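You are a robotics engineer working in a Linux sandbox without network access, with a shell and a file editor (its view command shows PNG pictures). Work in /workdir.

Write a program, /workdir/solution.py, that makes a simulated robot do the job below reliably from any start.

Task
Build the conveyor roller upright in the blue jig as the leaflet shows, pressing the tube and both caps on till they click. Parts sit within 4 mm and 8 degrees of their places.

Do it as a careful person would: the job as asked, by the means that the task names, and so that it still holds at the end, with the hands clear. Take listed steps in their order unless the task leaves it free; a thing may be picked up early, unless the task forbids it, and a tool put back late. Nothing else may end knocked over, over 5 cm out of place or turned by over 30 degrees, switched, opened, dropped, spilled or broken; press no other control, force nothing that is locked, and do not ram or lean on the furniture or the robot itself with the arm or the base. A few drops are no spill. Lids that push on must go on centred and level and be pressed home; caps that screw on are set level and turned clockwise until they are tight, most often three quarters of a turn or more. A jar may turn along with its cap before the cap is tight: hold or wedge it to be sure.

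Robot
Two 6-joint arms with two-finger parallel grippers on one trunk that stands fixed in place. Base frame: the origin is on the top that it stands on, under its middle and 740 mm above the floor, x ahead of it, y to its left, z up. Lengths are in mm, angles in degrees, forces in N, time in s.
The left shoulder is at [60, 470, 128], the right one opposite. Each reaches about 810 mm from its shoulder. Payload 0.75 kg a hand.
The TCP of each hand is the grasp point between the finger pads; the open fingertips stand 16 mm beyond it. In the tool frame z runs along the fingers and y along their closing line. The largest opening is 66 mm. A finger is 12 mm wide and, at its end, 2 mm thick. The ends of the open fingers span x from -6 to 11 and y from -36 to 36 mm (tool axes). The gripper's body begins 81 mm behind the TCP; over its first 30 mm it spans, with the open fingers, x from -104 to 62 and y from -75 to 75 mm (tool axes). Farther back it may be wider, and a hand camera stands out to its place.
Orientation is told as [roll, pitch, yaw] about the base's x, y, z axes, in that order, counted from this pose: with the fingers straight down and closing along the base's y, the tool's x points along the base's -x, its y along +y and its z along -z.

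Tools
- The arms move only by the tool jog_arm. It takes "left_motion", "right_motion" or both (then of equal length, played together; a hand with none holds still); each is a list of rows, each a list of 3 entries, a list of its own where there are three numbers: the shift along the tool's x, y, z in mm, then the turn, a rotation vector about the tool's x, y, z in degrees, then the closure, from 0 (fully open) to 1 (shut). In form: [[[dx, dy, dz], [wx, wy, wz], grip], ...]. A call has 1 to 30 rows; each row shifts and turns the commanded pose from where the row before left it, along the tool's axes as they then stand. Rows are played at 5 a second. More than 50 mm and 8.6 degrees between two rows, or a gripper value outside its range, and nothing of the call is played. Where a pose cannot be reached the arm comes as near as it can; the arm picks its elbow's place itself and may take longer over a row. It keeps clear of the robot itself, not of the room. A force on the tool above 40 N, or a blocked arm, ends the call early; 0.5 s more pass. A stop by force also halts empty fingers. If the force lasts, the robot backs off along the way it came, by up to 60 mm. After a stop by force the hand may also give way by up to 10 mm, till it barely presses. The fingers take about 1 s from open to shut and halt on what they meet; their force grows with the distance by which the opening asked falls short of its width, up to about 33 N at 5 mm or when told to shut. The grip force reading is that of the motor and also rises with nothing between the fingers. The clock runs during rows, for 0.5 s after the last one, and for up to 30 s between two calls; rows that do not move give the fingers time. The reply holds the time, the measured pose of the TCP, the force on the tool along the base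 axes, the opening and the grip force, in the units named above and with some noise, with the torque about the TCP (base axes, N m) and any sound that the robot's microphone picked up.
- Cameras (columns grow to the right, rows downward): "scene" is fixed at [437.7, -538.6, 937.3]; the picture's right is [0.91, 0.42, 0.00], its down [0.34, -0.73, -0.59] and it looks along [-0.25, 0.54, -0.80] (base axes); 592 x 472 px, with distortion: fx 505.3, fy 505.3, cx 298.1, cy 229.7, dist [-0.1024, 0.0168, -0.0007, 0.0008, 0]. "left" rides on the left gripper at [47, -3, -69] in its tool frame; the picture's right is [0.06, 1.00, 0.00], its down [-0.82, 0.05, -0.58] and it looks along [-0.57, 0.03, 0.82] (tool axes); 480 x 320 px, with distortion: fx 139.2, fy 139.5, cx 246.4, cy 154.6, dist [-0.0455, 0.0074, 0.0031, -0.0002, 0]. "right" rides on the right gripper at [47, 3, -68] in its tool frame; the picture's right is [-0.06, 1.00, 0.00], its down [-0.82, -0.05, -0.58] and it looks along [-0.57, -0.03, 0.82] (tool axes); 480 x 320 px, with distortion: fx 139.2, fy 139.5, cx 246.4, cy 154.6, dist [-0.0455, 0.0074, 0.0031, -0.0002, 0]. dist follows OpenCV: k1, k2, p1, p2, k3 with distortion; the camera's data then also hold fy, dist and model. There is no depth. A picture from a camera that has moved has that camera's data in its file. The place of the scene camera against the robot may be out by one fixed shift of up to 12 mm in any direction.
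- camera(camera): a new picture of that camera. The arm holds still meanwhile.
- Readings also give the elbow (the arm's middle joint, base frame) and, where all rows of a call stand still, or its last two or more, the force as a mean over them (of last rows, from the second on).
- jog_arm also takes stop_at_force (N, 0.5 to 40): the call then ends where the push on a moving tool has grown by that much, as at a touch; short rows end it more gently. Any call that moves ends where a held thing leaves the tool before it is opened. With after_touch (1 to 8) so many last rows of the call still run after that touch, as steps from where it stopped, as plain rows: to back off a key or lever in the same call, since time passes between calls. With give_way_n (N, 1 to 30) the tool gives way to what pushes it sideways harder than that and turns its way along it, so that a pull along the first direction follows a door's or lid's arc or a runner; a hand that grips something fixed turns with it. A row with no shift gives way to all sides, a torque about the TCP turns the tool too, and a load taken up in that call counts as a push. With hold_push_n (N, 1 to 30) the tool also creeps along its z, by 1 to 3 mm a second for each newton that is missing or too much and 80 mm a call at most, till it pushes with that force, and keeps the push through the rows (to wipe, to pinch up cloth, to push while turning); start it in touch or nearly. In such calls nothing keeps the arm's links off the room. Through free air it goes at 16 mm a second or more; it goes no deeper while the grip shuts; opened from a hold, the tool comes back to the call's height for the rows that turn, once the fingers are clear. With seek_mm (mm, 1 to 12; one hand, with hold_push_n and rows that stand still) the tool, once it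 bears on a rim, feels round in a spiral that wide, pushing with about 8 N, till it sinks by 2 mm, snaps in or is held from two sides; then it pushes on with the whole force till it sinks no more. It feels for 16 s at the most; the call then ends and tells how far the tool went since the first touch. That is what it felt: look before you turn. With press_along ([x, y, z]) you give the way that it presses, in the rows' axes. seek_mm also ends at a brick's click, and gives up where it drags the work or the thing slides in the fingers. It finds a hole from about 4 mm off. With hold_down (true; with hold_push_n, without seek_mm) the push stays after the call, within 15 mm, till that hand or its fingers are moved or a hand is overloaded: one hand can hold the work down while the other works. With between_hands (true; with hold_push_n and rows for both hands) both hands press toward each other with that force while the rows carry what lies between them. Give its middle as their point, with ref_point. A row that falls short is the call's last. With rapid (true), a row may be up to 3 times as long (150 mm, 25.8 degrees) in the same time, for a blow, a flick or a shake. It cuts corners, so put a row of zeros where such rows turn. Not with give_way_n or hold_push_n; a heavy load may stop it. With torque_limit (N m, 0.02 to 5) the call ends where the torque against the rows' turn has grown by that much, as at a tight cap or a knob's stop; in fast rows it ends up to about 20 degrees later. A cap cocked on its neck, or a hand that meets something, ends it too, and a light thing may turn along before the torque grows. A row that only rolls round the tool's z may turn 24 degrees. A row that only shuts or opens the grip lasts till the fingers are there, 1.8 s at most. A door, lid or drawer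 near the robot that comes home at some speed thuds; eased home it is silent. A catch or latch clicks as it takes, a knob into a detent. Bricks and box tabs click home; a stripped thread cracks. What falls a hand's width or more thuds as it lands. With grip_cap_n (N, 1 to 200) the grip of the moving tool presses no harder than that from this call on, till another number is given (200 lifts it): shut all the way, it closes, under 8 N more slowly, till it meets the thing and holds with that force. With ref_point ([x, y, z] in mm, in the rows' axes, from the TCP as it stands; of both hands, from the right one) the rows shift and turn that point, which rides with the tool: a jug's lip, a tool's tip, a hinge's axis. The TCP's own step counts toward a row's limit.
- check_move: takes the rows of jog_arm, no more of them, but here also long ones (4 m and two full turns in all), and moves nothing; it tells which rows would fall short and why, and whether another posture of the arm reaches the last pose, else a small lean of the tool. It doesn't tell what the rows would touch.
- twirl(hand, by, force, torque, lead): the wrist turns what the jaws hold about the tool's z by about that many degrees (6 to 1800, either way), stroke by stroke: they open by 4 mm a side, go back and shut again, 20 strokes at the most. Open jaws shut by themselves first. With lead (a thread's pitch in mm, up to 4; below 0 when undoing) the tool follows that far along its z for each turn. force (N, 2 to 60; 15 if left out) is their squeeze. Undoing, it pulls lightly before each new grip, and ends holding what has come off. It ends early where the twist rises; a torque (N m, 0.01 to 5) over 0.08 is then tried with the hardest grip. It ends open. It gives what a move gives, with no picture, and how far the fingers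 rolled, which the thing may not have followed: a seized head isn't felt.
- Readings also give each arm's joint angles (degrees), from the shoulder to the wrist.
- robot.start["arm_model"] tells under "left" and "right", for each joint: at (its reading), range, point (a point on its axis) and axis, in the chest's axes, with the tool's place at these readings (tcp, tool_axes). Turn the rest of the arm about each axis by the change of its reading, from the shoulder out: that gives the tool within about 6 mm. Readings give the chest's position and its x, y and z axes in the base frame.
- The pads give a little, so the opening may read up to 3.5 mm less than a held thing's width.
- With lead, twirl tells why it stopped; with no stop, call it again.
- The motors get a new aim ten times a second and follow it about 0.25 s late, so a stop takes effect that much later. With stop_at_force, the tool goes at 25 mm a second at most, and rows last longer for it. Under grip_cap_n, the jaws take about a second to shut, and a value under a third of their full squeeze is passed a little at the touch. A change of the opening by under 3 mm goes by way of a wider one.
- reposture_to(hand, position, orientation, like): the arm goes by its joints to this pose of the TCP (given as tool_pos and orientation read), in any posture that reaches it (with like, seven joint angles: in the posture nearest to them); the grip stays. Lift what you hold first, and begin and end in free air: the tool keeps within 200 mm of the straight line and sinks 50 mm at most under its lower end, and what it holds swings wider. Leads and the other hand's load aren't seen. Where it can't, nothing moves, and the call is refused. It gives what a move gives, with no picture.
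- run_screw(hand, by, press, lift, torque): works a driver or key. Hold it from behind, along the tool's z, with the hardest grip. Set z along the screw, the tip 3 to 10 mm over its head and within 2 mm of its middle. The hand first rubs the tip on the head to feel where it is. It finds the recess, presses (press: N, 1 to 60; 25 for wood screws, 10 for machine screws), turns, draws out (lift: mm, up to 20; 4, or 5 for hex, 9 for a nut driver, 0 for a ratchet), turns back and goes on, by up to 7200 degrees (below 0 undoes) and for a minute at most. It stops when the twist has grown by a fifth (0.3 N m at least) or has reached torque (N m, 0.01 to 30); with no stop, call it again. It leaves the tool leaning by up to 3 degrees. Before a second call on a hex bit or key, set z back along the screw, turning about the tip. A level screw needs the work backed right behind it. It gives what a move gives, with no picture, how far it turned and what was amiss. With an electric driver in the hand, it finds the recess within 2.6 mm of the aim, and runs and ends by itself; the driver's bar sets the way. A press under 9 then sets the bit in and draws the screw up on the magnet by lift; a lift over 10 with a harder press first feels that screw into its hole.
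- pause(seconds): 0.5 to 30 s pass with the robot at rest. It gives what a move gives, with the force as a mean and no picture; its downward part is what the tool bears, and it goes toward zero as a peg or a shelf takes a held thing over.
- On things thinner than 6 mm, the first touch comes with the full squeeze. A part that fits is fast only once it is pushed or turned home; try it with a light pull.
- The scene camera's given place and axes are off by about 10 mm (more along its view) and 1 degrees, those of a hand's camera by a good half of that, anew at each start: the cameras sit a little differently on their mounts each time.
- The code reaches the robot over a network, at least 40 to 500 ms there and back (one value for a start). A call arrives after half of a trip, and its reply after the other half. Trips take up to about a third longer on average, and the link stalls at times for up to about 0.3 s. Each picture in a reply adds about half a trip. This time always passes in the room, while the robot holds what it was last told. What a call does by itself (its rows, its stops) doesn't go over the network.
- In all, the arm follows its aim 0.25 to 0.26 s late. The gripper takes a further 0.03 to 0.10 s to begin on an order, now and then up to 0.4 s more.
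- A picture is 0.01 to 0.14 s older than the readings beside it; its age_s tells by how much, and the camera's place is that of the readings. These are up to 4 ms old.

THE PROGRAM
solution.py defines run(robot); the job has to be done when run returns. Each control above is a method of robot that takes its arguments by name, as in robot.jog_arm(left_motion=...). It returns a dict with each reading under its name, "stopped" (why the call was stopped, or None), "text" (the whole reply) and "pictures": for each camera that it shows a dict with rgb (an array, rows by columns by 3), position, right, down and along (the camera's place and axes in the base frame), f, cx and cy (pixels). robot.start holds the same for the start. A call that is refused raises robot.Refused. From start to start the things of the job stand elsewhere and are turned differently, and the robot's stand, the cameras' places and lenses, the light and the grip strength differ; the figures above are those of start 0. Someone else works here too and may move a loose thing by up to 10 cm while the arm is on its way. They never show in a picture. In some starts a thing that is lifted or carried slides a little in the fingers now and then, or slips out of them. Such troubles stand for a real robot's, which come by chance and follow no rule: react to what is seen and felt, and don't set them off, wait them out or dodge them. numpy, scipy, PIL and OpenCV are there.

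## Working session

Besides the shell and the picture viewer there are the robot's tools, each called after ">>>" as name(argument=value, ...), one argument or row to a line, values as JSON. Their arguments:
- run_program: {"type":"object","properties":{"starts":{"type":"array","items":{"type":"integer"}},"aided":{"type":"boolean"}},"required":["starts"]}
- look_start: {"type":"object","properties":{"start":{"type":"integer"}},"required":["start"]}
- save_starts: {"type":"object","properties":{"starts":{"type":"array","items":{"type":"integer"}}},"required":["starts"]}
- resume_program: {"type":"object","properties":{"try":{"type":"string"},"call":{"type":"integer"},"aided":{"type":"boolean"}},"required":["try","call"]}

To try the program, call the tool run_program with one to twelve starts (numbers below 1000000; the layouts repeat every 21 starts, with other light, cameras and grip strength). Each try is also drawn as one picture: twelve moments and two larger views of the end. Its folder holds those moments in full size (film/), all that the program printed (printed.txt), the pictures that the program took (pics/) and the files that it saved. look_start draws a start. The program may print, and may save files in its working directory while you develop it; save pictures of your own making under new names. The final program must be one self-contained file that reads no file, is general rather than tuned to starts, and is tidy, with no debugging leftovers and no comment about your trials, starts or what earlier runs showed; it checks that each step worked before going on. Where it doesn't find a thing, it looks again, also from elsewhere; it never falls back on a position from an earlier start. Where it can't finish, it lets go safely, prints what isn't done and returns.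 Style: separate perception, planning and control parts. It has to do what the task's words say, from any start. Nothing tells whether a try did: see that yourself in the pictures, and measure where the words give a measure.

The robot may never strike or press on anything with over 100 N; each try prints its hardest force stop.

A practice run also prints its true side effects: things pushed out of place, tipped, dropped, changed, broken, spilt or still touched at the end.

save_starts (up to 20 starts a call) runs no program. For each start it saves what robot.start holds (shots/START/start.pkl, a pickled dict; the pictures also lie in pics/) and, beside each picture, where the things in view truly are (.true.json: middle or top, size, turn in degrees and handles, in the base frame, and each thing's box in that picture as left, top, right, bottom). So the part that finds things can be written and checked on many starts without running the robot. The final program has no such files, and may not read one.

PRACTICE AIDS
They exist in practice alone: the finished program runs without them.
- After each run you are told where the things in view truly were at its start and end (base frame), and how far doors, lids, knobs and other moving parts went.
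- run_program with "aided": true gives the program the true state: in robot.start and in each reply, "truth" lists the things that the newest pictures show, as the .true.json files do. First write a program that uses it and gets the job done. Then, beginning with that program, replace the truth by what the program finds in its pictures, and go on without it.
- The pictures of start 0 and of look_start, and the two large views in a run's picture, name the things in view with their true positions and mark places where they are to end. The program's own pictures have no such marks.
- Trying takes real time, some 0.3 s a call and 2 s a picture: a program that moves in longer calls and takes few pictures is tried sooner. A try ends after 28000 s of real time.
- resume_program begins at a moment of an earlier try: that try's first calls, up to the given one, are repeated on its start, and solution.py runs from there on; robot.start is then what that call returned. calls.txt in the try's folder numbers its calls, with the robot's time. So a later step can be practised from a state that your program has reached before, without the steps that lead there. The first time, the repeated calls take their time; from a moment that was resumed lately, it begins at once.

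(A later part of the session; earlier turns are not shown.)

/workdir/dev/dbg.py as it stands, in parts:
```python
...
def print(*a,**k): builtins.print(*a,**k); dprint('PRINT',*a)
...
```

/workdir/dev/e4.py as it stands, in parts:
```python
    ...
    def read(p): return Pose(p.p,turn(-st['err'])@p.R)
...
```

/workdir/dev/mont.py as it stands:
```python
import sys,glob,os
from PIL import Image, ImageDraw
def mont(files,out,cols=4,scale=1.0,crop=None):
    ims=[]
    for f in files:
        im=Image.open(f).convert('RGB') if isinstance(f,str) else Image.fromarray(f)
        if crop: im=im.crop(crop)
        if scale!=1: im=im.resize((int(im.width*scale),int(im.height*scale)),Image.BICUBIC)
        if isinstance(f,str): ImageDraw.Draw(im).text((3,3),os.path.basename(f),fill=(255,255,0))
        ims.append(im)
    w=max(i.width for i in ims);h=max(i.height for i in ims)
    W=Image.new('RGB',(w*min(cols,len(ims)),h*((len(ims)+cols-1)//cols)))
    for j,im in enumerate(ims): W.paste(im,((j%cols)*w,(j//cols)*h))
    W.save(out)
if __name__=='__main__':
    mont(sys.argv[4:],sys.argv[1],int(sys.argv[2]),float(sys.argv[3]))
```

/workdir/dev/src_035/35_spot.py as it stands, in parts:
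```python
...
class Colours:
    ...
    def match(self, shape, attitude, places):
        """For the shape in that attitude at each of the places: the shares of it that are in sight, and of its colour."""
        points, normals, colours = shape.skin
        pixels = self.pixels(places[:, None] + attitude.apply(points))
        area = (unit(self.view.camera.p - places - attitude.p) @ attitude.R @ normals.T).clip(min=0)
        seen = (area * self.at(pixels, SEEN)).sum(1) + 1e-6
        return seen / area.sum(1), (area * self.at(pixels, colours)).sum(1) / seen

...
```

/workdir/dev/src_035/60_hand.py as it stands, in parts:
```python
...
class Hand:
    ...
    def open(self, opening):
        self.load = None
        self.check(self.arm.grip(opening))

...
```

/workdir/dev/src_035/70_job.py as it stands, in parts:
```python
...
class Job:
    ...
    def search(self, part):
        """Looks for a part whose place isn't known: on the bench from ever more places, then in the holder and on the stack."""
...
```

```bash
cd /workdir/dev; grep -v '^      \(follow\|lift\|rise\)' ../runs/036_start64/debug.txt | awk '/== fetch tube/{f=1} /== fetch red/{f=0} f' | cut -c1-200 | head -190
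```

```text
== fetch tube left real 240 truth ([89.0, 80.0, 50.0], 0)
  plan ('left', 0.0, array([ 85.1,  77.5,  89. , -90. ,   0. ,   0. ]), True) pose [85.1 80.5  0. ] [0. 0. 1.]
   grip 66.0 -> 65.9 0.1
  pic26 target True d [-0.8  1.7  1.2] yaw -0.0 dskew [-0.2  0.2 -0. ] own [] sup [92] [118] skew [-0.   1.7 -1.3] base [84.2 75.5  1.2]
 - grasp None
      grasp t164.6 c130 p [ 84.3  73.4 124.5] err [ 0.1  0.9 -1.7] [-0.1 -0.1 -0.4] F [ 0.9 -1.9  3.7] w 65.9
  pic27 target True d [-0.2 -0.1  1.2] yaw 0.0 dskew [-0.   0.1  0. ] own [] sup [93] [124] skew [-0.1  1.8 -1.3] base [84.  75.4  2.4]
      lower t165.6 c132 p [ 83.4  73.6 115. ] err [-0.6  1.2 -1.2] [0.2 0.1 0.3] F [ 0.2 -1.2  3.7] w 65.9
      lower t166.3 c133 p [ 84.6  72.7 108.4] err [0.6 0.3 0.4] [-0.1 -0.1  0.2] F [ 0.1 -1.4  3.4] w 65.9
      lower t167.2 c134 p [83.8 71.2 98.2] err [-0.2 -1.2 -1.5] [ 0.2 -0.2  0. ] F [ 0.9 -1.7  3.4] w 65.9
      lower t167.9 c135 p [83.3 72.  90.6] err [-0.7 -0.4 -0.8] [ 0.1 -0.2 -0.2] F [-1.1 -1.9  2.9] w 65.9
  pic28 target True d [-0.5  0.1 -0.1] yaw 0.0 dskew [0.  0.1 0. ] own [] sup [94] [127] skew [-0.   1.9 -1.3] base [83.5 75.5  2.3]
      relax t168.9 c137 p [83.4 73.1 89.5] err [ 0.1  1.1 -1.1] [0.1 0.3 0.1] F [ 0.   0.9 -1.5] w 65.9
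      settle t169.8 c138 p [82.9 72.9 89.7] err [-0.6  0.4 -1.6] [ 0.3 -0.2 -0.2] F [ 0.7 -1.7 -2.8] w 65.9
      settle t170.6 c139 p [83.8 72.9 89.9] err [ 0.3  0.4 -1.4] [0.2 0.2 0.3] F [-0.4 -3.2 -3. ] w 65.9
      settle t171.3 c140 p [84.2 73.5 90.7] err [ 0.7  1.  -0.6] [ 0.3  0.2 -0. ] F [-0.5 -1.2 -5.1] w 65.9
      settle t172.2 c141 p [84.2 73.4 91. ] err [ 0.7  0.9 -0.3] [ 0.3  0.2 -0. ] F [-0.8  2.7 -2.7] w 65.9
      relax t173.0 c142 p [84.2 74.  91.2] err [0.  0.6 0.2] [ 0.1 -0.  -0. ] F [ 0.2  1.  -2.5] w 65.9
   grip 0 -> 49.3 32.9
  pic29 load True (array([-0.4, -0. , -0.1,  0.1,  0.1,  0. ]), 93, 130) (array([-1.9,  0.7, -6.7,  0.4,  0.7, -0.1]), 60, 129) [70, 12] H [ 0.6  0.1 88.8] slant -0.3 truth ([89.0, 79.0, 97.0], 0)
== deliver tube left real 268 truth ([89.0, 79.0, 97.0], 0)
  pic30 load True (array([-0.1,  0. ,  0.1, -0.1, -0. , -0. ]), 89, 130) (array([-1.1,  0.3, -6.9,  0. ,  0.4, -0. ]), 53, 130) [64, 5] H [ 0.4  0.2 88.8] slant -0.4 truth ([257.0, 167.0, 277.0], 0)
  pic30 target True d [-1.3  0.5 -0.3] yaw 0.0 dskew [0.2 0.1 0. ] own [ 0.1  0.1  0.  -0.1 -0.3  0. ] sup [71 71 66] [ 64  53 136] skew [ 0.4  1.8 -1.3] base [233.5 199.2  -3.8]
 - peep ([257.0, 167.0, 277.0], 0)
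      peep t185.5 c151 p [254.4 162.5 308.8] err [ 0.5 -1.6 -3.2] [ 0.1  0.3 -0.1] F [ 6.  -8.7  3.6] w 49.3 foot [253.4 163.5 220. ]
  pic31 load True (array([ 0.1,  0. , -0.2,  0. , -0. , -0. ]), 92, 130) (array([-1. ,  0.3, -7. ,  0.1,  0.4, -0. ]), 53, 130) [68, 4] H [ 0.5  0.2 88.7] slant -0.4 truth ([256.0, 167.0, 269.0], 0)
  pic31 target True d [ 0.2  0.1 -0.1] yaw -0.0 dskew [-0.1 -0.  -0. ] own [ 0. -0.  0. -0. -0.  0.] sup [70 84 66] [ 62  53 136] skew [ 0.3  1.8 -1.3] base [233.7 199.3  -3.9]
 - enter ([256.0, 167.0, 269.0], 0)
      enter t187.4 c153 p [234.1 197.2 312.2] err [-0.4 -0.9  2.4] [-0.1 -0.1  0.1] F [ 3.9 -7.7  2.6] w 49.3 foot [233.8 198.  223.5]
  pic32 load True (array([ 0.1,  0. , -0.1,  0. ,  0. , -0. ]), 88, 130) (array([ 0.2, -0.1,  0.5, -0.1, -0.8,  0. ]), 41, 124) [63, 2] H [ 0.6  0.2 88.6] slant -0.4 truth ([236.0, 201.0, 272.0], 0)
  pic32 target True d [ 0.5 -0.1 -0.2] yaw -0.1 dskew [-0.1  0.1  0.1] own [ 0.  -0.   0.   0.   0.1  0. ] sup [75  0 70] [ 53   0 119] skew [ 0.2  1.9 -1.1] base [234.2 199.2  -4. ]
      lower t188.7 c155 p [233.5 197.7 309.9] err [-1.5 -0.1  1.3] [ 0.2 -0.1 -0.1] F [ 4.6 -8.2  2.5] w 49.3 foot [233.1 199.  221.3]
      lower t189.5 c156 p [235.5 198.3 305.6] err [0.5 0.5 0.7] [-0.3 -0.1  0. ] F [ 5.4 -7.8  1.9] w 49.3 foot [235.1 198.9 217. ]
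      lower t190.3 c157 p [234.7 197.2 298. ] err [-0.3 -0.6 -3.3] [ 0.1 -0.1 -0.1] F [ 3.3 -4.3  0.5] w 49.3 foot [234.4 198.4 209.4]
      lower t191.1 c158 p [237.  197.3 297.6] err [ 2.  -0.5 -0. ] [-0.2 -0.2  0.2] F [ 3.8 -7.3  1.9] w 49.3 foot [236.8 198.  209. ]
      settle t191.8 c159 p [234.1 199.  298.1] err [-0.9  1.2  1.5] [-0.2 -0.2  0. ] F [ 4.8 -5.9  1.6] w 49.3 foot [233.9 199.7 209.5]
      lower t192.6 c160 p [235.  198.7 294.9] err [0.  0.9 0.2] [-0.2 -0.   0.1] F [ 0.5 -0.9  1. ] w 49.3 foot [234.6 199.4 206.3]
      lower t193.4 c161 p [235.5 198.3 292.7] err [0.5 0.5 1.4] [-0.2 -0.   0.1] F [ 0.6 -0.5  1.4] w 49.3 foot [235.1 199.  204.1]
      lower t194.2 c162 p [235.1 196.9 288.3] err [ 0.1 -0.9  0.4] [-0.1  0.   0. ] F [ 2.6 -3.3  0.7] w 49.3 foot [234.6 197.8 199.7]
      lower t194.9 c163 p [235.3 197.5 284.7] err [ 0.3 -0.3  0.3] [ 0.  -0.2  0. ] F [ 4.6 -7.2  1.7] w 49.3 foot [235.1 198.5 196.1]
      lower t195.7 c164 p [235.2 197.2 282. ] err [ 0.2 -0.6  1. ] [ 0.  -0.2  0. ] F [ 4.5 -7.9  1. ] w 49.3 foot [235.  198.2 193.4]
      lower t196.5 c165 p [234.9 197.4 278.8] err [-0.1 -0.4  1.2] [ 0.  -0.2  0. ] F [ 4.3 -7.5  1.9] w 49.3 foot [234.7 198.4 190.2]
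 - enter ([237.0, 201.0, 238.0], 0)
      lower t197.3 c166 p [234.7 197.9 270.3] err [ 0.3 -0.4  0.8] [ 0.  -0.2  0. ] F [ 4.7 -8.1  1. ] w 49.3 foot [234.5 198.9 181.7]
      lower t198.1 c167 p [234.4 198.1 261.1] err [-0.  -0.2  0.9] [ 0.  -0.2  0. ] F [ 4.3 -6.4  1.7] w 49.3 foot [234.2 199.1 172.5]
      lower t198.8 c168 p [234.  198.3 251.5] err [-0.4 -0.   0.7] [ 0.  -0.2  0. ] F [ 4.6 -7.9  0.6] w 49.3 foot [233.8 199.3 162.9]
      lower t199.6 c169 p [233.9 197.6 242.9] err [-0.5 -0.7  1.4] [-0.2 -0.   0. ] F [ 2.2 -3.   0.4] w 49.3 foot [233.5 198.3 154.3]
      lower t200.4 c170 p [235.  198.2 233. ] err [ 0.6 -0.1  0.8] [-0.1  0.   0.1] F [ 1.4 -3.5  0.5] w 49.3 foot [234.5 199.1 144.4]
      lower t201.2 c171 p [233.3 197.8 223.2] err [-1.1 -0.5  0.3] [-0.   0.1  0. ] F [ 1.8 -3.1 -0.5] w 49.3 foot [232.7 198.8 134.6]
      lower t202.1 c172 p [233.4 197.6 213.5] err [-1.  -0.7 -0.1] [-0.2 -0.  -0.1] F [-0.4 -0.8  0.4] w 49.3 foot [233.  198.3 124.9]
      lower t202.8 c173 p [234.5 198.5 202.3] err [ 0.1  0.2 -2. ] [0.2 0.2 0. ] F [-0.8 -1.   0.6] w 49.3 foot [233.8 199.8 113.7]
      lower t203.6 c174 p [234.3 199.2 196.9] err [-0.1  0.9  2. ] [0.2 0.2 0. ] F [ 1.8 -2.1 -0.5] w 49.3 foot [233.6 200.5 108.3]
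      lower t204.4 c175 p [234.8 198.  184.2] err [ 0.4 -0.3 -1.4] [0.1 0.2 0. ] F [ 0.  -1.6  0.5] w 49.3 foot [233.9 199.2  95.6]
  pic33 load True (array([ 0.1,  0. , -0.1,  0.1, -0. , -0. ]), 82, 130) (array([-0. , -0.1, -1.3,  0. ,  0.1,  0. ]), 42, 128) [55, 3] H [ 0.6  0.1 88.5] slant -0.4 truth ([237.0, 202.0, 144.0], 0)
  pic33 target True d [ 0.1 -0.4  5.9] yaw 0.0 dskew [-0.1  0.  -0.2] own [ 0.1 -0.   0.1 -0.   0.  -0.1] sup [85 74 69] [57 54 39] skew [ 0.1  1.9 -1.3] base [234.3 198.8   1.9]
      lower t205.8 c177 p [235.3 197.9 183. ] err [ 0.8 -0.  -1.3] [ 0.  -0.  -0.1] F [ 3.1 -7.1 -1.4] w 49.3 foot [234.8 199.1  94.5]
      lower t206.6 c178 p [234.7 198.2 179.3] err [ 0.2  0.3 -0.3] [-0.1  0.  -0.1] F [ 1.7 -3.7 -1. ] w 49.3 foot [234.1 199.2  90.8]
      lower t207.4 c179 p [234.5 198.2 175.1] err [-0.   0.3 -1.1] [ 0.1  0.1 -0.1] F [ 0.4  0.1 -0.4] w 49.3 foot [233.8 199.5  86.6]
      lower t208.2 c180 p [234.5 198.2 172.1] err [-0.   0.3 -0.7] [ 0.1  0.1 -0.1] F [ 2.3 -3.8 -0.9] w 49.3 foot [233.8 199.5  83.6]
      lower t209.0 c181 p [234.3 198.8 168.7] err [-0.2  0.9 -0.6] [-0.   0.1 -0.1] F [ 2.6 -3.9 -1.1] w 49.3 foot [233.7 199.9  80.2]
 - push_home ([236.0, 203.0, 129.0], 1)
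      press c182 p [234.3 198.8 167.6] F [ 2.3 -3.4  0.2] w 49.3
      press c183 p [234.5 198.4 167.4] F [ 1.5 -2.1 -0.6] w 49.3
      press c184 p [234.  199.  165.7] F [ 2.5 -3.1  0.9] w 49.3
   !! jog_arm call 185 t 212.1 stopped None heard snap
      press c185 p [233.9 198.7 164.4] F [ 4.4 -4.5  3.5] w 49.3
 - let_go ([236.0, 203.0, 124.0], 1)
      relax t212.8 c186 p [234.1 198.9 164.4] err [0.2 0.2 0. ] [0. 0. 0.] F [ 2.9 -4.9  1.3] w 49.3 foot [233.7 199.6  75.9]
   grip 66.0 -> 65.9 0.0
== fetch yellow cap left real 332 truth ([182.0, -23.0, 14.0], 0)
  plan ('left', 0.3, array([178.8, -26.9,  36.1, -90. ,   5. ,   0. ]), True) pose [178.8 -24.7   0. ] [0. 0. 1.]
   grip 66.0 -> 65.9 0.0
  pic34 target True d [-0.8  0.1  2.8] yaw -0.0 dskew [ 0.2  0.4 -0. ] own [] sup [87] [231] skew [ 0.4  2.3 -1.3] base [178.  -26.2   2.8]
 - grasp None
      grasp t226.0 c195 p [179.8 -29.1  57.8] err [ 1.8 -0.7  1.6] [0.3 0.1 0.1] F [ 0.6 -2.9  3.1] w 65.9
  pic35 target True d [-0.6 -0.4  0.6] yaw 0.0 dskew [ 0. -0.  0.] own [] sup [83] [226] skew [ 0.4  2.3 -1.3] base [177.4 -26.6   3.4]
      lower t227.0 c197 p [177.9 -27.2  46.5] err [ 0.5  1.6 -2.2] [ 0.3  0.1 -0. ] F [ 0.5 -2.2  3.6] w 65.9
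      lower t227.8 c198 p [177.1 -28.5  39.1] err [-0.3  0.3 -0.4] [ 0.2  0.  -0.1] F [ 1.  -2.3  2.9] w 65.9
  pic36 target True d [-0.1 -0.2  0.2] yaw -0.0 dskew [-0.  -0.1 -0. ] own [] sup [81] [224] skew [ 0.4  2.2 -1.3] base [177.3 -26.9   3.6]
      relax t228.8 c200 p [176.6 -28.6  39.3] err [-0.5 -0.1  0.2] [ 0.1 -0.1  0. ] F [-1.1  4.  -1.7] w 65.9
   grip 0 -> 34.9 33.3
  pic37 load True (array([ 0.3, -0.1,  1. ,  0.5, -0.7, -0. ]), 85, 195) [88] H [ 4.7 -0.3 36.4] slant 4.1 truth ([180.0, -23.0, 62.0], 0)
== deliver yellow cap left real 352 truth ([180.0, -23.0, 62.0], 0)
  pic38 load True (array([ 0. ,  0. , -0.3, -0.5,  0.2,  0. ]), 86, 197) [92] H [ 4.9 -0.1 36.1] slant 4.4 truth ([255.0, 171.0, 247.0], 1)
  pic38 target True d [ 1.5 -2.3 -4.2] yaw -0.1 dskew [ 0.1 -0.7 -0. ] own [-0.1  0.   0.   0.   0.   0.   0.4  0.2 -0. ] sup [77 83  0 63] [63 54  0 88] skew [ 0.2  1.2 -1.3] base [235.2 197.   -8. ]
 - peep ([255.0, 171.0, 247.0], 1)
      peep t242.1 c208 p [255.8 160.1 255.4] err [-0.  -1.5 -0. ] [ 0.2  0.2 -0.2] F [ 0.3 -1.2  3.8] w 34.9 foot [254.6 162.1 219. ]
  pic39 load True (array([-0. , -0. ,  0. , -0.1,  0.1,  0. ]), 85, 198) [90] H [ 4.9 -0.  36.1] slant 4.4 truth ([257.0, 166.0, 232.0], 2)
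  pic39 target True d [-0.6  1.  -0.1] yaw -0.1 dskew [0.1 0.1 0.1] own [ 0.1  0.   0.   0.   0.   0.   0.1  0.  -0. ] sup [69 73  0 50] [65 53  0 88] skew [ 0.3  1.3 -1.3] base [234.6 197.9  -8.1]
  pic39 target True d [-0.8  0.6 -0.2] yaw -0.1 dskew [0.2 0.1 0. ] own [-0.  0.  0.  0.  0.  0.  0. -0. -0.] sup [69 67  0 50] [63 53  0 88] skew [ 0.3  1.3 -1.3] base [234.6 197.9  -8.1]
 - enter ([257.0, 166.0, 232.0], 2)
      enter t244.3 c210 p [236.2 196.1 254.5] err [ 0.3 -0.1  1.1] [-0.3 -0.2  0.1] F [ 3.9 -6.5  4. ] w 34.9 foot [235.3 197.7 218.1]
  pic40 load True (array([ 0.2, -0. , -0.4, -0.3,  0.2,  0. ]), 82, 198) [84] H [ 5.2  0.1 35.8] slant 4.6 truth ([237.0, 202.0, 230.0], 1)
  pic40 target True d [-0.2  1.1 -0.6] yaw -0.1 dskew [-0.   0.4  0.1] own [-0.  -0.  -0.  -0.1 -0.1  0.  -0.1 -0.  -0. ] sup [ 69   0 100  77] [55  0 40 59] skew [ 0.3  1.7 -1.1] base [234.4 199.   -
      lower t245.4 c212 p [236.1 197.2 251.3] err [ 0.3 -0.1  0.3] [-0.  0. -0.] F [ 3.7 -5.9  2.7] w 34.9 foot [234.8 199.1 215.2]
      lower t246.2 c213 p [236.1 197.  245.2] err [ 0.3 -0.3 -2.2] [-0.1 -0.  -0. ] F [ 3.7 -3.6  1.5] w 34.9 foot [234.9 198.9 209.1]
      lower t247.1 c214 p [235.3 196.5 243.9] err [-0.5 -0.8  0. ] [-0.1 -0.  -0.3] F [ 2.5 -3.8  3.3] w 34.9 foot [234.1 198.4 207.8]
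      lower t247.9 c215 p [236.3 198.1 238.9] err [ 0.5  0.8 -1.5] [-0.  0. -0.] F [ 2.8 -4.5  3. ] w 34.9 foot [235.  200.  202.8]
      lower t248.7 c216 p [234.8 196.7 235.4] err [-1.  -0.6 -0.4] [ 0.  -0.1  0. ] F [ 3.1 -2.1  3.9] w 34.9 foot [233.6 198.6 199.3]
      lower t249.5 c217 p [234.8 196.6 233.2] err [-1.  -0.7  0.5] [ 0.  -0.1  0. ] F [ 2.6 -4.9  3.1] w 34.9 foot [233.6 198.5 197.1]
      lower t250.3 c218 p [235.6 196.7 231.8] err [-0.2 -0.6  2.2] [-0.2 -0.2  0.1] F [ 1.6 -3.9  2.9] w 34.9 foot [234.5 198.5 195.7]
      lower t251.0 c219 p [236.4 197.4 227.9] err [0.6 0.1 1.4] [-0.1 -0.   0.1] F [ 0.4 -2.6  3.7] w 34.9 foot [235.2 199.3 191.8]
      lower t251.9 c220 p [235.2 196.9 225.8] err [-0.6 -0.4  2.3] [ 0.  -0.1 -0.1] F [ 2.3 -2.4  4.2] w 34.9 foot [234.  198.8 189.7]
      lower t252.7 c221 p [235.2 196.8 221.5] err [-0.6 -0.5  1.1] [-0.2 -0.2 -0.1] F [ 2.9 -3.5  2.9] w 34.9 foot [234.1 198.6 185.4]
 - enter ([236.0, 202.0, 198.0], 1)
      lower t253.5 c222 p [236.  196.9 215.4] err [-0.2  1.   1.1] [-0.2 -0.2  0. ] F [ 0.6 -1.8  2.9] w 34.9 foot [234.9 198.7 179.3]
  pic41 load True (array([-0.2,  0. ,  0.4, -0.4, -0.5,  0. ]), 86, 196) [90] H [ 4.8  0.3 36.1] slant 4.1 truth ([237.0, 202.0, 191.0], 1)
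  pic41 target True d [ 0.1 -0.5  0.6] yaw 0.0 dskew [ 0.1 -0.   0. ] own [-0.   0.  -0.   0.  -0.1  0.  -0.   0.   0. ] sup [68  0 78 66] [61  0 41 51] skew [ 0.4  1.7 -1.1] base [234.6 198.5  -8.2]
      lower t254.6 c224 p [235.4 196.3 211. ] err [-0.9  0.6 -0.8] [0.2 0.1 0. ] F [-3.8  5.  -3. ] w 34.9 foot [234.1 198.2 174.6]
      lower t255.3 c225 p [236.6 195.7 209.6] err [0.3 0.  1.5] [-0.1  0.1  0. ] F [-0.6 -1.3  4.1] w 34.9 foot [235.4 197.4 173.2]
      lower t256.1 c226 p [236.  195.4 207.8] err [-0.3 -0.3  1.5] [ 0.1 -0.2  0.1] F [ 1.2 -1.5  3.4] w 34.9 foot [234.9 197.3 171.4]
      lower t256.9 c227 p [236.  195.6 203. ] err [-0.3 -0.1 -0. ] [ 0.1 -0.3  0.1] F [ 0.7 -1.4  2.9] w 34.9 foot [235.  197.4 166.6]
      lower t257.7 c228 p [236.1 194.9 199.4] err [-0.2 -0.8 -0.4] [ 0.1 -0.   0.1] F [0.6 0.  4.5] w 34.9 foot [234.9 196.8 163. ]
      lower t258.5 c229 p [236.5 194.5 199.4] err [ 0.2 -1.2  2.9] [-0.2 -0.2  0.1] F [ 3.2 -5.6  6.9] w 34.9 foot [235.4 196.2 163. ]
   !! jog_arm call 230 t 259.3 stopped None heard snap, pop
      lower t259.3 c230 p [237.4 193.8 198.3] err [ 1.1 -1.9  5.1] [-0.6 -0.5 -0.1] F [-0.1 -0.4 17.6] w 34.9 foot [236.5 195.2 161.9]
 - push_home ([238.0, 199.0, 174.0], 1)
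      lower t260.2 c231 p [238.3 192.2 198.7] err [ 0.9 -1.6  3.5] [-0.4 -0.3 -0.1] F [ 1.4  0.8 15.1] w 34.9 foot [237.6 193.4 162.3]
 - let_go ([239.0, 198.0, 175.0], 2)
      relax t261.0 c232 p [238.  191.7 198.8] err [-0.3 -0.5  0.1] [ 0.  -0.2  0.1] F [ 0.3  2.2 -2.5] w 34.9 foot [237.5 192.9 162.4]
   grip 66.0 -> 65.9 0.0
== inspect yellow cap left real 407 truth ([237.0, 202.0, 174.0], 0)
  pic42 target True d [-0.1 -0.2  0.8] yaw -0.0 dskew [-0.  0. -0.] own [ 0.  -0.   0.   0.1  0.   0.   0.  -0.  -0.  -0.1 -0.1  7.7] sup [62 47 97 78 86] [ 53  55  38  14 209] skew [ 0.3  1.7 -1.1] b
PRINT The yellow cap isn't at its seat; taking it further down.
 - grasp None
      grasp t266.4 c237 p [234.5 197.8 218.6] err [-0.8  1.   2.8] [ 0.  -0.3  0.1] F [ 4.2 -5.6  2.1] w 65.9
  pic43 target True d [-0.5  0.1  0. ] yaw 0.0 dskew [ 0.1  0.1 -0. ] own [-0.   0.  -0.   0.   0.   0.  -0.   0.   0.  -0.   0.1  0.1] sup [58 50 75 61 80] [ 63  55  41  26 203] skew [ 0.4  1.8 -1.1]
      lower t267.5 c239 p [234.9 196.  209.2] err [-0.1 -0.9  0.5] [0.1 0.2 0. ] F [ 0.1 -0.7  3.3] w 65.9
      lower t268.3 c240 p [235.3 196.4 198.9] err [ 0.3 -0.5  0.1] [-0.  -0.2  0.1] F [ 2.8 -4.   3.2] w 65.9
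  pic44 target True d [0.2 0.  0.7] yaw 0.0 dskew [ 0.1 -0.  -0. ] own [-0.  -0.   0.  -0.  -0.  -0.  -0.  -0.  -0.   0.  -0.  -0.6] sup [66 27 68 57 80] [ 63  54  41  33 190] skew [ 0.5  1.7 -1.1] ba
  pic44 target True d [ 0.1  0.2 10.1] yaw 0.0 dskew [-0.2  0.  -0. ] own [ 0.  -0.   0.1 -0.   0.  -0.   0.  -0.  -0.   0.1  0.  -0.6] sup [87 74 74 62 44] [ 63  55  43  35 186] skew [ 0.5  1.7 -1.1]
      relax t270.1 c242 p [234.2 196.6 198.4] err [-1.1  0.2 -0.5] [ 0.3  0.1 -0. ] F [-0.2  2.2 -3.3] w 65.9
   grip 0 -> 34.9 33.0
 - enter ([236.0, 200.0, 174.0], 0)
      lower t272.9 c244 p [234.5 196.4 214.9] err [-1.1  0.5 -1.1] [0.2 0.1 0.1] F [-2.8  3.1 -8.8] w 34.9 foot [233.5 198.1 179.2]
  pic45 load True (array([-1. ,  0. ,  1.1, -0.1, -1.4,  0. ]), 83, 198) [85] H [ 3.6  0.  36.6] slant 4.0 truth ([236.0, 201.0, 191.0], 1)
  pic45 target True d [-0.2 -0.1  0.1] yaw -0.0 dskew [-0.  0.  0.] own [-0. -0. -0.  0. -0.  0. -0. -0. -0.] sup [75  0 74 50] [62  0 39 56] skew [ 0.5  1.7 -1.1] base [234.  198.3  -6.5]
      lower t274.1 c246 p [234.9 195.9 212.4] err [ 0.1 -0.6 -0.1] [-0.1 -0.2  0.1] F [-3.7  4.3 -7.7] w 34.9 foot [234.5 196.7 175.6]
      lower t274.8 c247 p [234.3 197.1 207.5] err [-0.5  0.6 -2.7] [0.  0.2 0.1] F [ 2.2 -4.1  1.1] w 34.9 foot [233.7 198.  170.8]
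      lower t275.6 c248 p [234.2 196.5 203.1] err [-0.6  0.  -1.3] [ 0.3  0.1 -0.1] F [ 0.8 -1.2  0.1] w 34.9 foot [233.6 197.6 166.4]
      lower t276.4 c249 p [235.2 197.2 200.3] err [ 0.4  0.7 -1.1] [ 0.2  0.2 -0.1] F [ 4.2 -6.8 -1.9] w 34.9 foot [234.6 198.2 163.6]
      lower t277.2 c250 p [235.5 196.9 198.5] err [0.7 0.4 0.2] [-0.2 -0.  -0.1] F [ 2.3 -2.4  2.4] w 34.9 foot [235.  197.7 161.7]
      lower t278.0 c251 p [235.7 196.1 198.3] err [ 0.9 -0.4  3.1] [-0.3 -0.1 -0.1] F [ 1.2 -1.3 15.2] w 34.9 foot [235.3 196.8 161.5]
 - feel_in ([237.0, 201.0, 174.0], 1)
      relax t278.8 c252 p [235.8 196.2 198.4] err [0.1 0.1 0.1] [0. 0. 0.] F [ 0.2  0.2 -1. ] w 34.9 foot [235.4 196.9 161.6]
   !!extra jog_arm {'the left tool went since the first touch': [-2.7, 5.4, -2.0]}
 - push_home ([236.0, 205.0, 174.0], 1)
      press c255 p [233.7 200.7 196.3] F [0.1 0.  7.9] w 34.2
      press c256 p [234.5 199.9 196.3] F [ 2.2 -3.3 12.9] w 34.2
      press c257 p [234.9 199.3 196.3] F [ 2.4 -4.3 16.2] w 34.2
      press c258 p [234.8 199.5 196.3] F [ 3.1 -5.4 18.7] w 34.2
      press c259 p [234.1 199.9 196.4] F [ 4.1 -4.6 19.9] w 34.2
      press c260 p [233.7 200.4 196.6] F [ 4.5 -5.  24.4] w 34.2
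      press c261 p [234.1 199.8 196.4] F [ 4.3 -5.2 27.3] w 34.2
 - let_go ([236.0, 204.0, 174.0], 1)
      relax t303.0 c262 p [234.  199.9 196.6] err [-0.1  0.1  0.2] [ 0.  -0.1  0. ] F [-0.8  2.5 -1.4] w 34.2 foot [234.5 198.9 159.8]
   grip 66.0 -> 65.9 0.0
== inspect yellow cap left real 472 truth ([237.0, 203.0, 174.0], 0)
  pic46 target True d [0.4 0.4 0.2] yaw -0.1 dskew [-0.1  0.1  0.1] own [ 0.   0.  -0.  -0.   0.  -0.   0.   0.  -0.  -0.4  0.   6.6] sup [61 50 70 50 85] [ 63  54  41  18 209] skew [ 0.3  1.8 -1. ] b
PRINT The yellow cap isn't at its seat; taking it further down.
 - grasp None
      grasp t308.3 c267 p [235.2 198.7 215.5] err [-0.2  0.4 -0.3] [ 0. -0.  0.] F [ 1.4 -1.4  3.5] w 65.9
  pic47 target True d [-0.   0.2  0.1] yaw -0.0 dskew [ 0. -0.  0.] own [ 0.  -0.  -0.   0.  -0.   0.   0.  -0.   0.   0.  -0.1  0.1] sup [67 44 65 52 81] [ 65  54  41  21 198] skew [ 0.4  1.8 -1. ] b
      lower t309.4 c269 p [235.8 196.8 207.3] err [ 0.6 -1.6  0.1] [-0.1 -0.  -0.1] F [ 0.4 -0.8  3.6] w 65.9
      lower t310.2 c270 p [235.9 198.6 198.8] err [ 0.7  0.2 -0.1] [ 0.1  0.1 -0.1] F [ 3.  -5.8  3.8] w 65.9
  pic48 target True d [ 0.4 -0.2  0.6] yaw -0.0 dskew [ 0.  -0.1 -0. ] own [-0.  -0.   0.  -0.  -0.1  0.  -0.  -0.  -0.  -0.  -0.  -0.4] sup [53 46 75 52 72] [ 65  54  41  23 190] skew [ 0.4  1.8 -1. 
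  pic48 target True d [ 0.1  1.1 10. ] yaw 0.3 dskew [-0.3  0.4 -0. ] own [ 0. -0.  0. -0. -0. -0.  0. -0. -0.  0. -0. -0.] sup [93 70 71 66 32] [ 64  54  42  27 188] skew [ 0.4  1.8 -1. ] base [234.8
      relax t311.9 c272 p [235.9 198.8 198.5] err [ 0.   0.2 -0.3] [0. 0. 0.] F [ 0.1 -0.2 -1.2] w 65.9
   grip 0 -> 34.2 32.6
 - enter ([237.0, 203.0, 174.0], 0)
      lower t314.2 c274 p [234.  197.1 216.1] err [-1.8  0.6 -1. ] [ 0.3  0.3 -0.1] F [-2.8  5.9 -7.2] w 34.2 foot [233.  198.7 180.4]
  pic49 load True (array([-1.3,  0. ,  1.5, -0.1, -1.9,  0. ]), 87, 197) [91] H [ 3.4 -0.  36.8] slant 4.6 truth ([236.0, 201.0, 192.0], 0)
  pic49 target True d [-0.5 -0.3  0. ] yaw -0.0 dskew [-0.1 -0.   0. ] own [ 0.  -0.  -0.  -0.  -0.1 -0.   0.  -0.  -0. ] sup [73  0 73 62] [63  0 41 56] skew [ 0.3  1.8 -1. ] base [234.3 198.5  -5.5]
      lower t315.3 c276 p [234.7 196.5 213.8] err [ 0.1 -0.6  0. ] [ 0.2 -0.  -0.1] F [-3.4  6.5 -7.7] w 34.2 foot [234.5 197.1 176.8]
      lower t316.1 c277 p [234.4 196.8 210.8] err [-0.2 -0.3 -0.6] [ 0.1 -0.1  0.3] F [ 4.9 -7.2 -0.5] w 34.2 foot [234.2 197.3 173.8]
      lower t316.9 c278 p [234.5 197.4 207.4] err [-0.1  0.3 -0.5] [0.1 0.1 0.4] F [ 1.1 -4.8 -0.4] w 34.2 foot [234.2 197.8 170.4]
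      lower t317.7 c279 p [234.3 197.7 206.7] err [-0.3  0.6  1.6] [0.1 0.1 0.2] F [ 2.4 -3.3 -0.2] w 34.2 foot [234.  198.1 169.7]
      lower t318.5 c280 p [233.6 197.4 201.4] err [-1.   0.3 -0.8] [ 0. -0. -0.] F [ 0.2 -0.5  0. ] w 34.2 foot [233.4 197.8 164.4]
      lower t319.3 c281 p [234.6 197.7 199.4] err [0.  0.6 0. ] [-0.1  0.2  0.1] F [-0.5 -1.2  3.5] w 34.2 foot [234.3 198.1 162.4]
      lower t320.1 c282 p [234.9 197.  198.4] err [ 0.3 -0.1  1.9] [-0.3  0.1 -0. ] F [ 1.4 -0.2  9. ] w 34.2 foot [234.7 197.2 161.4]
 - push_home ([237.0, 201.0, 174.0], 0)
      press c283 p [235.  196.7 198.4] F [ 2.7 -1.6 15.4] w 34.2
      press c284 p [235.6 195.9 198.5] F [ 2.9 -2.6 17.2] w 34.2
      press c285 p [235.4 195.6 198.5] F [ 1.8 -2.1 17.5] w 34.2
      press c286 p [234.9 196.4 198.5] F [ 1.7 -3.3 18. ] w 34.2
      press c287 p [234.5 197.3 198.6] F [ 1.6 -1.9 20.3] w 34.2
      press c288 p [234.9 196.6 198.3] F [ 0.8 -2.5 22.9] w 34.2
      press c289 p [235.2 196.3 198.3] F [ 0.4 -2.9 26.2] w 34.2
 - let_go ([237.0, 200.0, 174.0], 1)
      relax t326.4 c290 p [235.6 196.6 198.6] err [0.4 0.3 0.3] [-0.1  0.  -0. ] F [ 0.1 -2.9  1.3] w 33.8 foot [236.  195.9 161.6]
```

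```bash
cd /workdir/dev; cat > t36.py <<'EOF'
import glob,re,sys,numpy as np
seat={'spindle':12,'pulley':42,'tube':74,'yellow':160,'red':191}
num=r'(-?[\d.]+)'
for p in sys.argv[1:]:
  for d in sorted(glob.glob('/workdir/runs/'+p)):
    try: L=open(d+'/debug.txt').read().split('\n')
    except: continue
    part=None;out=[];bases=[];side=None;pick=None
    for i,l in enumerate(L):
        m=re.match(r'== (\w+) (\w+)( cap)? (left|right)',l)
        if m:
            step,part,side=m[1],m[2],m[4]
            if step=='deliver': pick=bases[-1] if bases else None
            bases=[]
        m=re.search(r'target True.*base \[\s*'+num+r'\s+'+num+r'\s+'+num,l)
        if m: bases.append(float(m[3]))
        if l.startswith(' - let_go') and step=='deliver':
            m=re.search(r'foot \[\s*'+num+r'\s+'+num+r'\s+'+num,L[i+1])
            if m and part!='pulley' and bases: out.append(f'{part[:3]}{side[0]} pk{pick:5.1f} b{bases[0]:5.1f},{bases[-1]:5.1f} felt{float(m[3])-seat[part]:5.1f}')
    print(d[-6:].replace('art',''),' | '.join(out))
EOF
python t36.py '028*' '029*' '036*'
```

```text
t40 spil pk -0.9 b -3.1, -2.6 felt -0.9 | tubl pk -1.8 b -6.6,  1.6 felt -0.6 | yell pk -3.2 b -5.7, -5.4 felt -1.9 | redl pk  0.5 b  1.7,  1.4 felt -0.7
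t41 spil pk  0.2 b -5.4, -6.3 felt -0.5 | tubl pk -6.0 b-11.5, -9.8 felt -2.2 | yell pk -3.6 b -6.4, -5.8 felt -4.4 | redl pk -0.6 b -3.8, -4.2 felt -5.5
t42 spir pk  0.3 b  0.5,  0.6 felt  0.6 | tubl pk  1.7 b -0.2,  2.3 felt  3.6 | yell pk  2.9 b  1.5,  1.7 felt  3.6 | redr pk -4.2 b  2.0,  1.6 felt -0.8Traceback (most recent call last):
  File "/workdir/dev/t36.py", line 19, in <module>
    if m and part!='pulley' and bases: out.append(f'{part[:3]}{side[0]} pk{pick:5.1f} b{bases[0]:5.1f},{bases[-1]:5.1f} felt{float(m[3])-seat[part]:5.1f}')
                                                                          ^^^^^^^^^^^
TypeError: unsupported format string passed to NoneType.__format__
```

```bash
cd /workdir/dev; R=../runs/036_start64; python mont.py /tmp/a.png 3 0.8 $R/ov_030_T1.jpg $R/ov_033_T1.jpg $R/ov_038_T1.jpg $R/ov_042_T1.jpg $R/ov_044_T1.jpg $R/ov_044_T2.jpg
```

```text
(no output)
```

View /tmp/a.png

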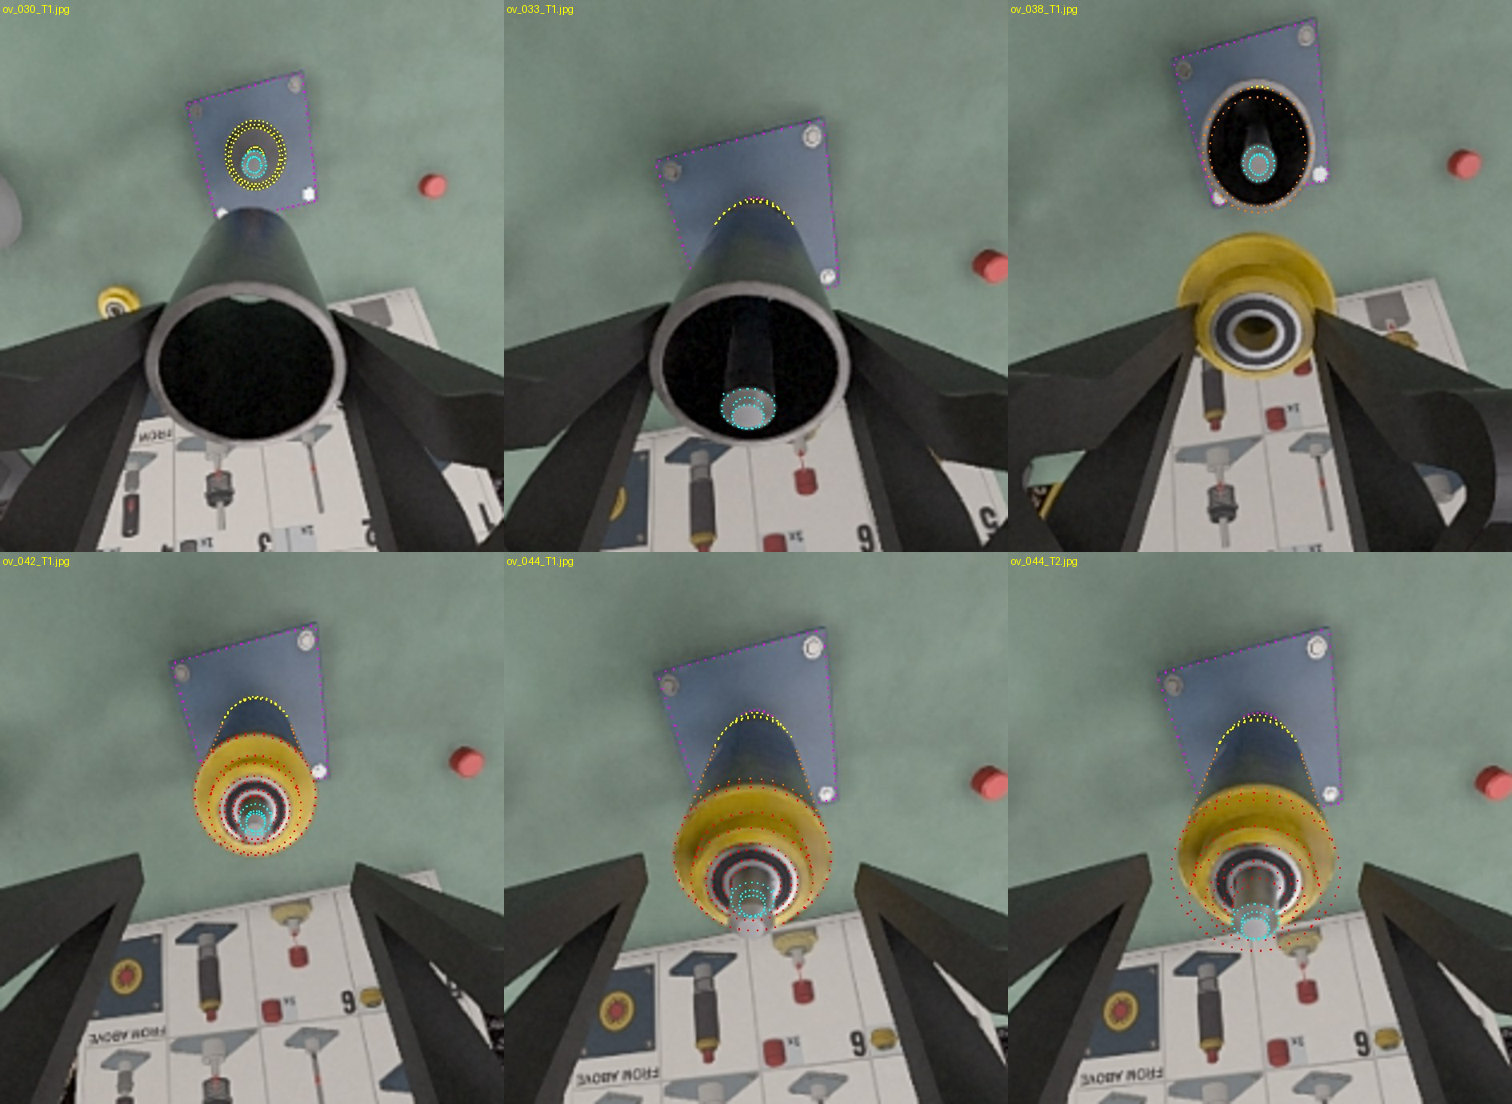

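```bash
cd /workdir/dev; sed -i "s/if step=='deliver': pick=bases\[-1\] if bases else None/if step=='deliver': pick=bases[-1] if bases else 99/" t36.py; python t36.py '028*' '029*' '036*'
```

```text
t40 spil pk -0.9 b -3.1, -2.6 felt -0.9 | tubl pk -1.8 b -6.6,  1.6 felt -0.6 | yell pk -3.2 b -5.7, -5.4 felt -1.9 | redl pk  0.5 b  1.7,  1.4 felt -0.7
t41 spil pk  0.2 b -5.4, -6.3 felt -0.5 | tubl pk -6.0 b-11.5, -9.8 felt -2.2 | yell pk -3.6 b -6.4, -5.8 felt -4.4 | redl pk -0.6 b -3.8, -4.2 felt -5.5
t42 spir pk  0.3 b  0.5,  0.6 felt  0.6 | tubl pk  1.7 b -0.2,  2.3 felt  3.6 | yell pk  2.9 b  1.5,  1.7 felt  3.6 | redr pk -4.2 b  2.0,  1.6 felt -0.8
t43 spil pk -1.5 b  2.1,  2.2 felt -1.2 | tubl pk -0.8 b  4.1,  4.3 felt -1.8 | yell pk 99.0 b -5.7, -4.7 felt  1.0 | redl pk -2.7 b  1.6,  1.9 felt -6.0
t44 spil pk -0.4 b  0.7,  0.5 felt  0.3 | tubl pk  0.8 b -7.9, -7.4 felt  0.1 | yell pk  1.3 b -4.6, -5.0 felt -0.4 | redl pk -0.6 b  0.8,  0.8 felt -2.4
t45 spir pk  0.9 b -2.2, -2.0 felt  1.5 | tubr pk -0.7 b -2.1, -0.8 felt  0.0 | yelr pk  0.0 b -1.0, -1.4 felt  1.3 | redr pk -1.3 b  1.7,  1.5 felt -1.7
t46 spil pk  1.8 b -1.8, -2.3 felt  0.8 | tubl pk  1.0 b -3.6,  3.3 felt  1.1 | yell pk  0.7 b -1.7, -1.0 felt  1.7 | redl pk -0.2 b  2.7,  2.3 felt -1.9
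t47 spil pk  1.1 b -1.9, -2.5 felt  0.1 | tubl pk -1.7 b -5.1,  0.0 felt -0.6 | yell pk -4.0 b -3.5, -2.8 felt -1.6 | redl pk -1.2 b -0.6, -0.5 felt -3.5
t48 spil pk  1.4 b -3.0, -2.9 felt  2.8 | tubl pk  2.4 b -4.2,  3.2 felt  2.3 | yell pk  4.7 b -1.1, -0.6 felt  2.1 | redl pk  0.5 b  3.6,  3.8 felt -4.0
t49 spil pk  0.6 b -2.7, -3.2 felt  0.6 | tubl pk -1.0 b -6.0, -1.9 felt  0.6 | yell pk -0.7 b -3.0, -2.9 felt  0.7 | redl pk -0.8 b  0.5,  0.8 felt -2.1
t50 spir pk -0.3 b -1.9, -2.5 felt  0.2 | tubl pk -0.4 b -2.5,  0.1 felt  0.8 | yell pk  1.7 b -0.1, -0.0 felt  1.2 | redr pk -1.8 b  0.1,  0.0 felt -3.4
t51 spil pk  2.6 b -4.8, -4.0 felt  2.3 | tubl pk  0.9 b -6.0,  2.6 felt  2.3 | yell pk  0.2 b -8.4, -0.7 felt  2.1 | redl pk  3.1 b  1.4,  2.2 felt  1.7
t52 spir pk  1.6 b -1.7, -2.1 felt  1.2 | tubl pk -0.9 b -2.9, -0.8 felt -0.3 | yell pk  0.9 b -1.4, -1.2 felt -0.2 | redr pk  0.6 b  1.4,  1.3 felt  0.4
t53 
t54 spil pk  1.4 b -1.0, -0.4 felt  2.0 | tubl pk  3.6 b -4.9,  2.1 felt  2.1 | yell pk  2.1 b  0.0, -0.5 felt  2.0 | redl pk  1.0 b  2.0,  1.7 felt -0.3
t55 spir pk -2.1 b -5.4, -5.1 felt -4.6 | tubl pk  0.9 b  1.1,  1.4 felt  1.7 | yell pk  0.9 b  1.8,  2.7 felt  2.0 | redr pk -4.6 b -3.7, -4.0 felt -7.0
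t56 spir pk  0.9 b -1.4, -2.3 felt  0.9 | tubl pk  2.5 b  1.1,  4.2 felt  4.1 | yell pk  2.9 b  2.0,  2.0 felt  3.9 | redr pk -2.3 b -0.7, -0.5 felt -2.3
t57 spil pk  1.4 b -2.2, -2.1 felt  1.4 | tubl pk  1.8 b -4.2,  1.7 felt  4.1 | yell pk  1.2 b -0.9, -0.9 felt  1.7 | redl pk  1.9 b  1.6,  1.1 felt -0.5
t58 spil pk  0.6 b -1.3, -1.9 felt  4.2 | tubl pk  0.1 b -5.8,  1.1 felt  0.1 | yell pk -0.7 b -2.6, -2.6 felt -1.0 | redl pk -0.3 b  0.6,  0.6 felt -1.5
t59 spir pk  0.5 b -0.1, -0.2 felt -0.3 | tubl pk  0.8 b -0.4,  2.1 felt  1.9 | yell pk  0.7 b  0.9,  2.1 felt  2.2 | redr pk -1.9 b  0.4, -0.0 felt -3.5
t60 spil pk  1.4 b -1.1, -1.3 felt  6.9 | tubl pk  3.6 b -1.3,  2.5 felt  1.9 | yell pk  3.0 b -0.2, -0.4 felt  0.9 | redl pk  1.7 b  1.8,  1.8 felt  0.0
t61 spil pk  0.9 b -2.4, -2.3 felt  5.6
t62 spil pk  0.1 b -3.4, -3.2 felt -2.2 | tubl pk -6.8 b -5.7, -1.7 felt -2.6 | yell pk -4.3 b -6.0, -5.8 felt -3.9 | redl pk -1.5 b -1.8, -1.8 felt -6.1
t63 spir pk  1.0 b  0.5,  0.8 felt  1.9 | tubl pk  3.9 b  0.6,  5.5 felt  4.8 | yell pk  3.5 b  2.5,  2.0 felt  3.9 | redr pk -1.2 b  2.4,  2.7 felt -0.8
t53 spir pk  0.8 b  1.3,  1.2 felt  1.2 | tubl pk  3.1 b -0.9,  3.4 felt  3.8 | yell pk  0.8 b  1.9,  2.5 felt  3.8 | redl pk  1.4 b  3.7,  3.3 felt  0.2
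t64 spil pk  0.9 b -2.6, -2.4 felt  1.7 | tubl pk  2.3 b -3.8,  1.9 felt  1.9 | yell pk  3.6 b -8.0, -8.2 felt  2.4 | redl pk  0.8 b  2.2,  2.1 felt  0.6
t65 spil pk  0.8 b -1.0, -1.2 felt  3.7 | tubl pk  3.1 b -3.5,  1.7 felt  1.3 | yell pk  2.3 b -0.4, -0.7 felt  1.7 | redl pk -0.2 b  1.1,  0.9 felt -2.1
t66 spir pk  2.0 b -0.4, -0.0 felt  1.9 | tubr pk  0.4 b -0.8,  1.0 felt  0.8 | yelr pk  1.0 b  0.5,  1.0 felt  1.7 | redr pk  0.0 b  1.7,  2.2 felt -0.5
t67 spil pk  1.9 b -1.2, -0.6 felt  1.8 | tubl pk  1.9 b -2.0,  2.7 felt  2.4 | yell pk  1.3 b  0.5,  1.3 felt  2.4 | redl pk  1.9 b  2.3,  2.4 felt  0.3
t68 spil pk  0.2 b -1.7, -1.7 felt  2.5 | tubl pk -2.5 b -5.2,  0.1 felt -1.0 | yell pk -4.0 b -3.5, -3.7 felt -1.8 | redl pk  0.0 b  0.0,  0.4 felt -2.9
t69 spil pk  2.2 b -0.3,  0.2 felt  3.7 | tubl pk  3.5 b -1.0,  3.5 felt  3.4 | yell pk  3.7 b  0.4,  0.9 felt  3.3 | redl pk  0.5 b  3.6,  4.0 felt  2.5
t70 spil pk  1.7 b -0.8, -1.3 felt  8.5 | tubl pk  1.0 b -4.1,  2.0 felt  1.7 | yell pk  0.3 b  0.2,  0.8 felt  1.9 | redl pk  1.0 b  1.9,  2.2 felt -0.3
t71 spir pk  0.5 b -1.3, -0.3 felt  1.0 | tubl pk  0.2 b -0.4,  0.8 felt  1.1 | yell pk  1.7 b  1.0,  1.2 felt  1.6 | redr pk -1.8 b  0.1,  0.7 felt -1.8
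t72 spil pk  2.9 b -1.0, -1.3 felt  6.7 | tubl pk  0.8 b -2.7,  3.1 felt  2.2 | yell pk  0.7 b  0.8,  1.1 felt  2.9 | redl pk  2.9 b  1.0,  1.7 felt  0.9
t73 spir pk  2.2 b -1.0, -1.1 felt  1.4 | tubl pk -1.5 b  0.4, -0.4 felt -1.7 | yell pk  0.2 b -0.0, -0.2 felt -0.6 | redr pk  1.5 b  2.4,  2.2 felt -1.0
t74 spir pk  0.6 b  1.2,  1.2 felt  1.1 | tubl pk  3.1 b  0.4,  3.4 felt  4.2
```

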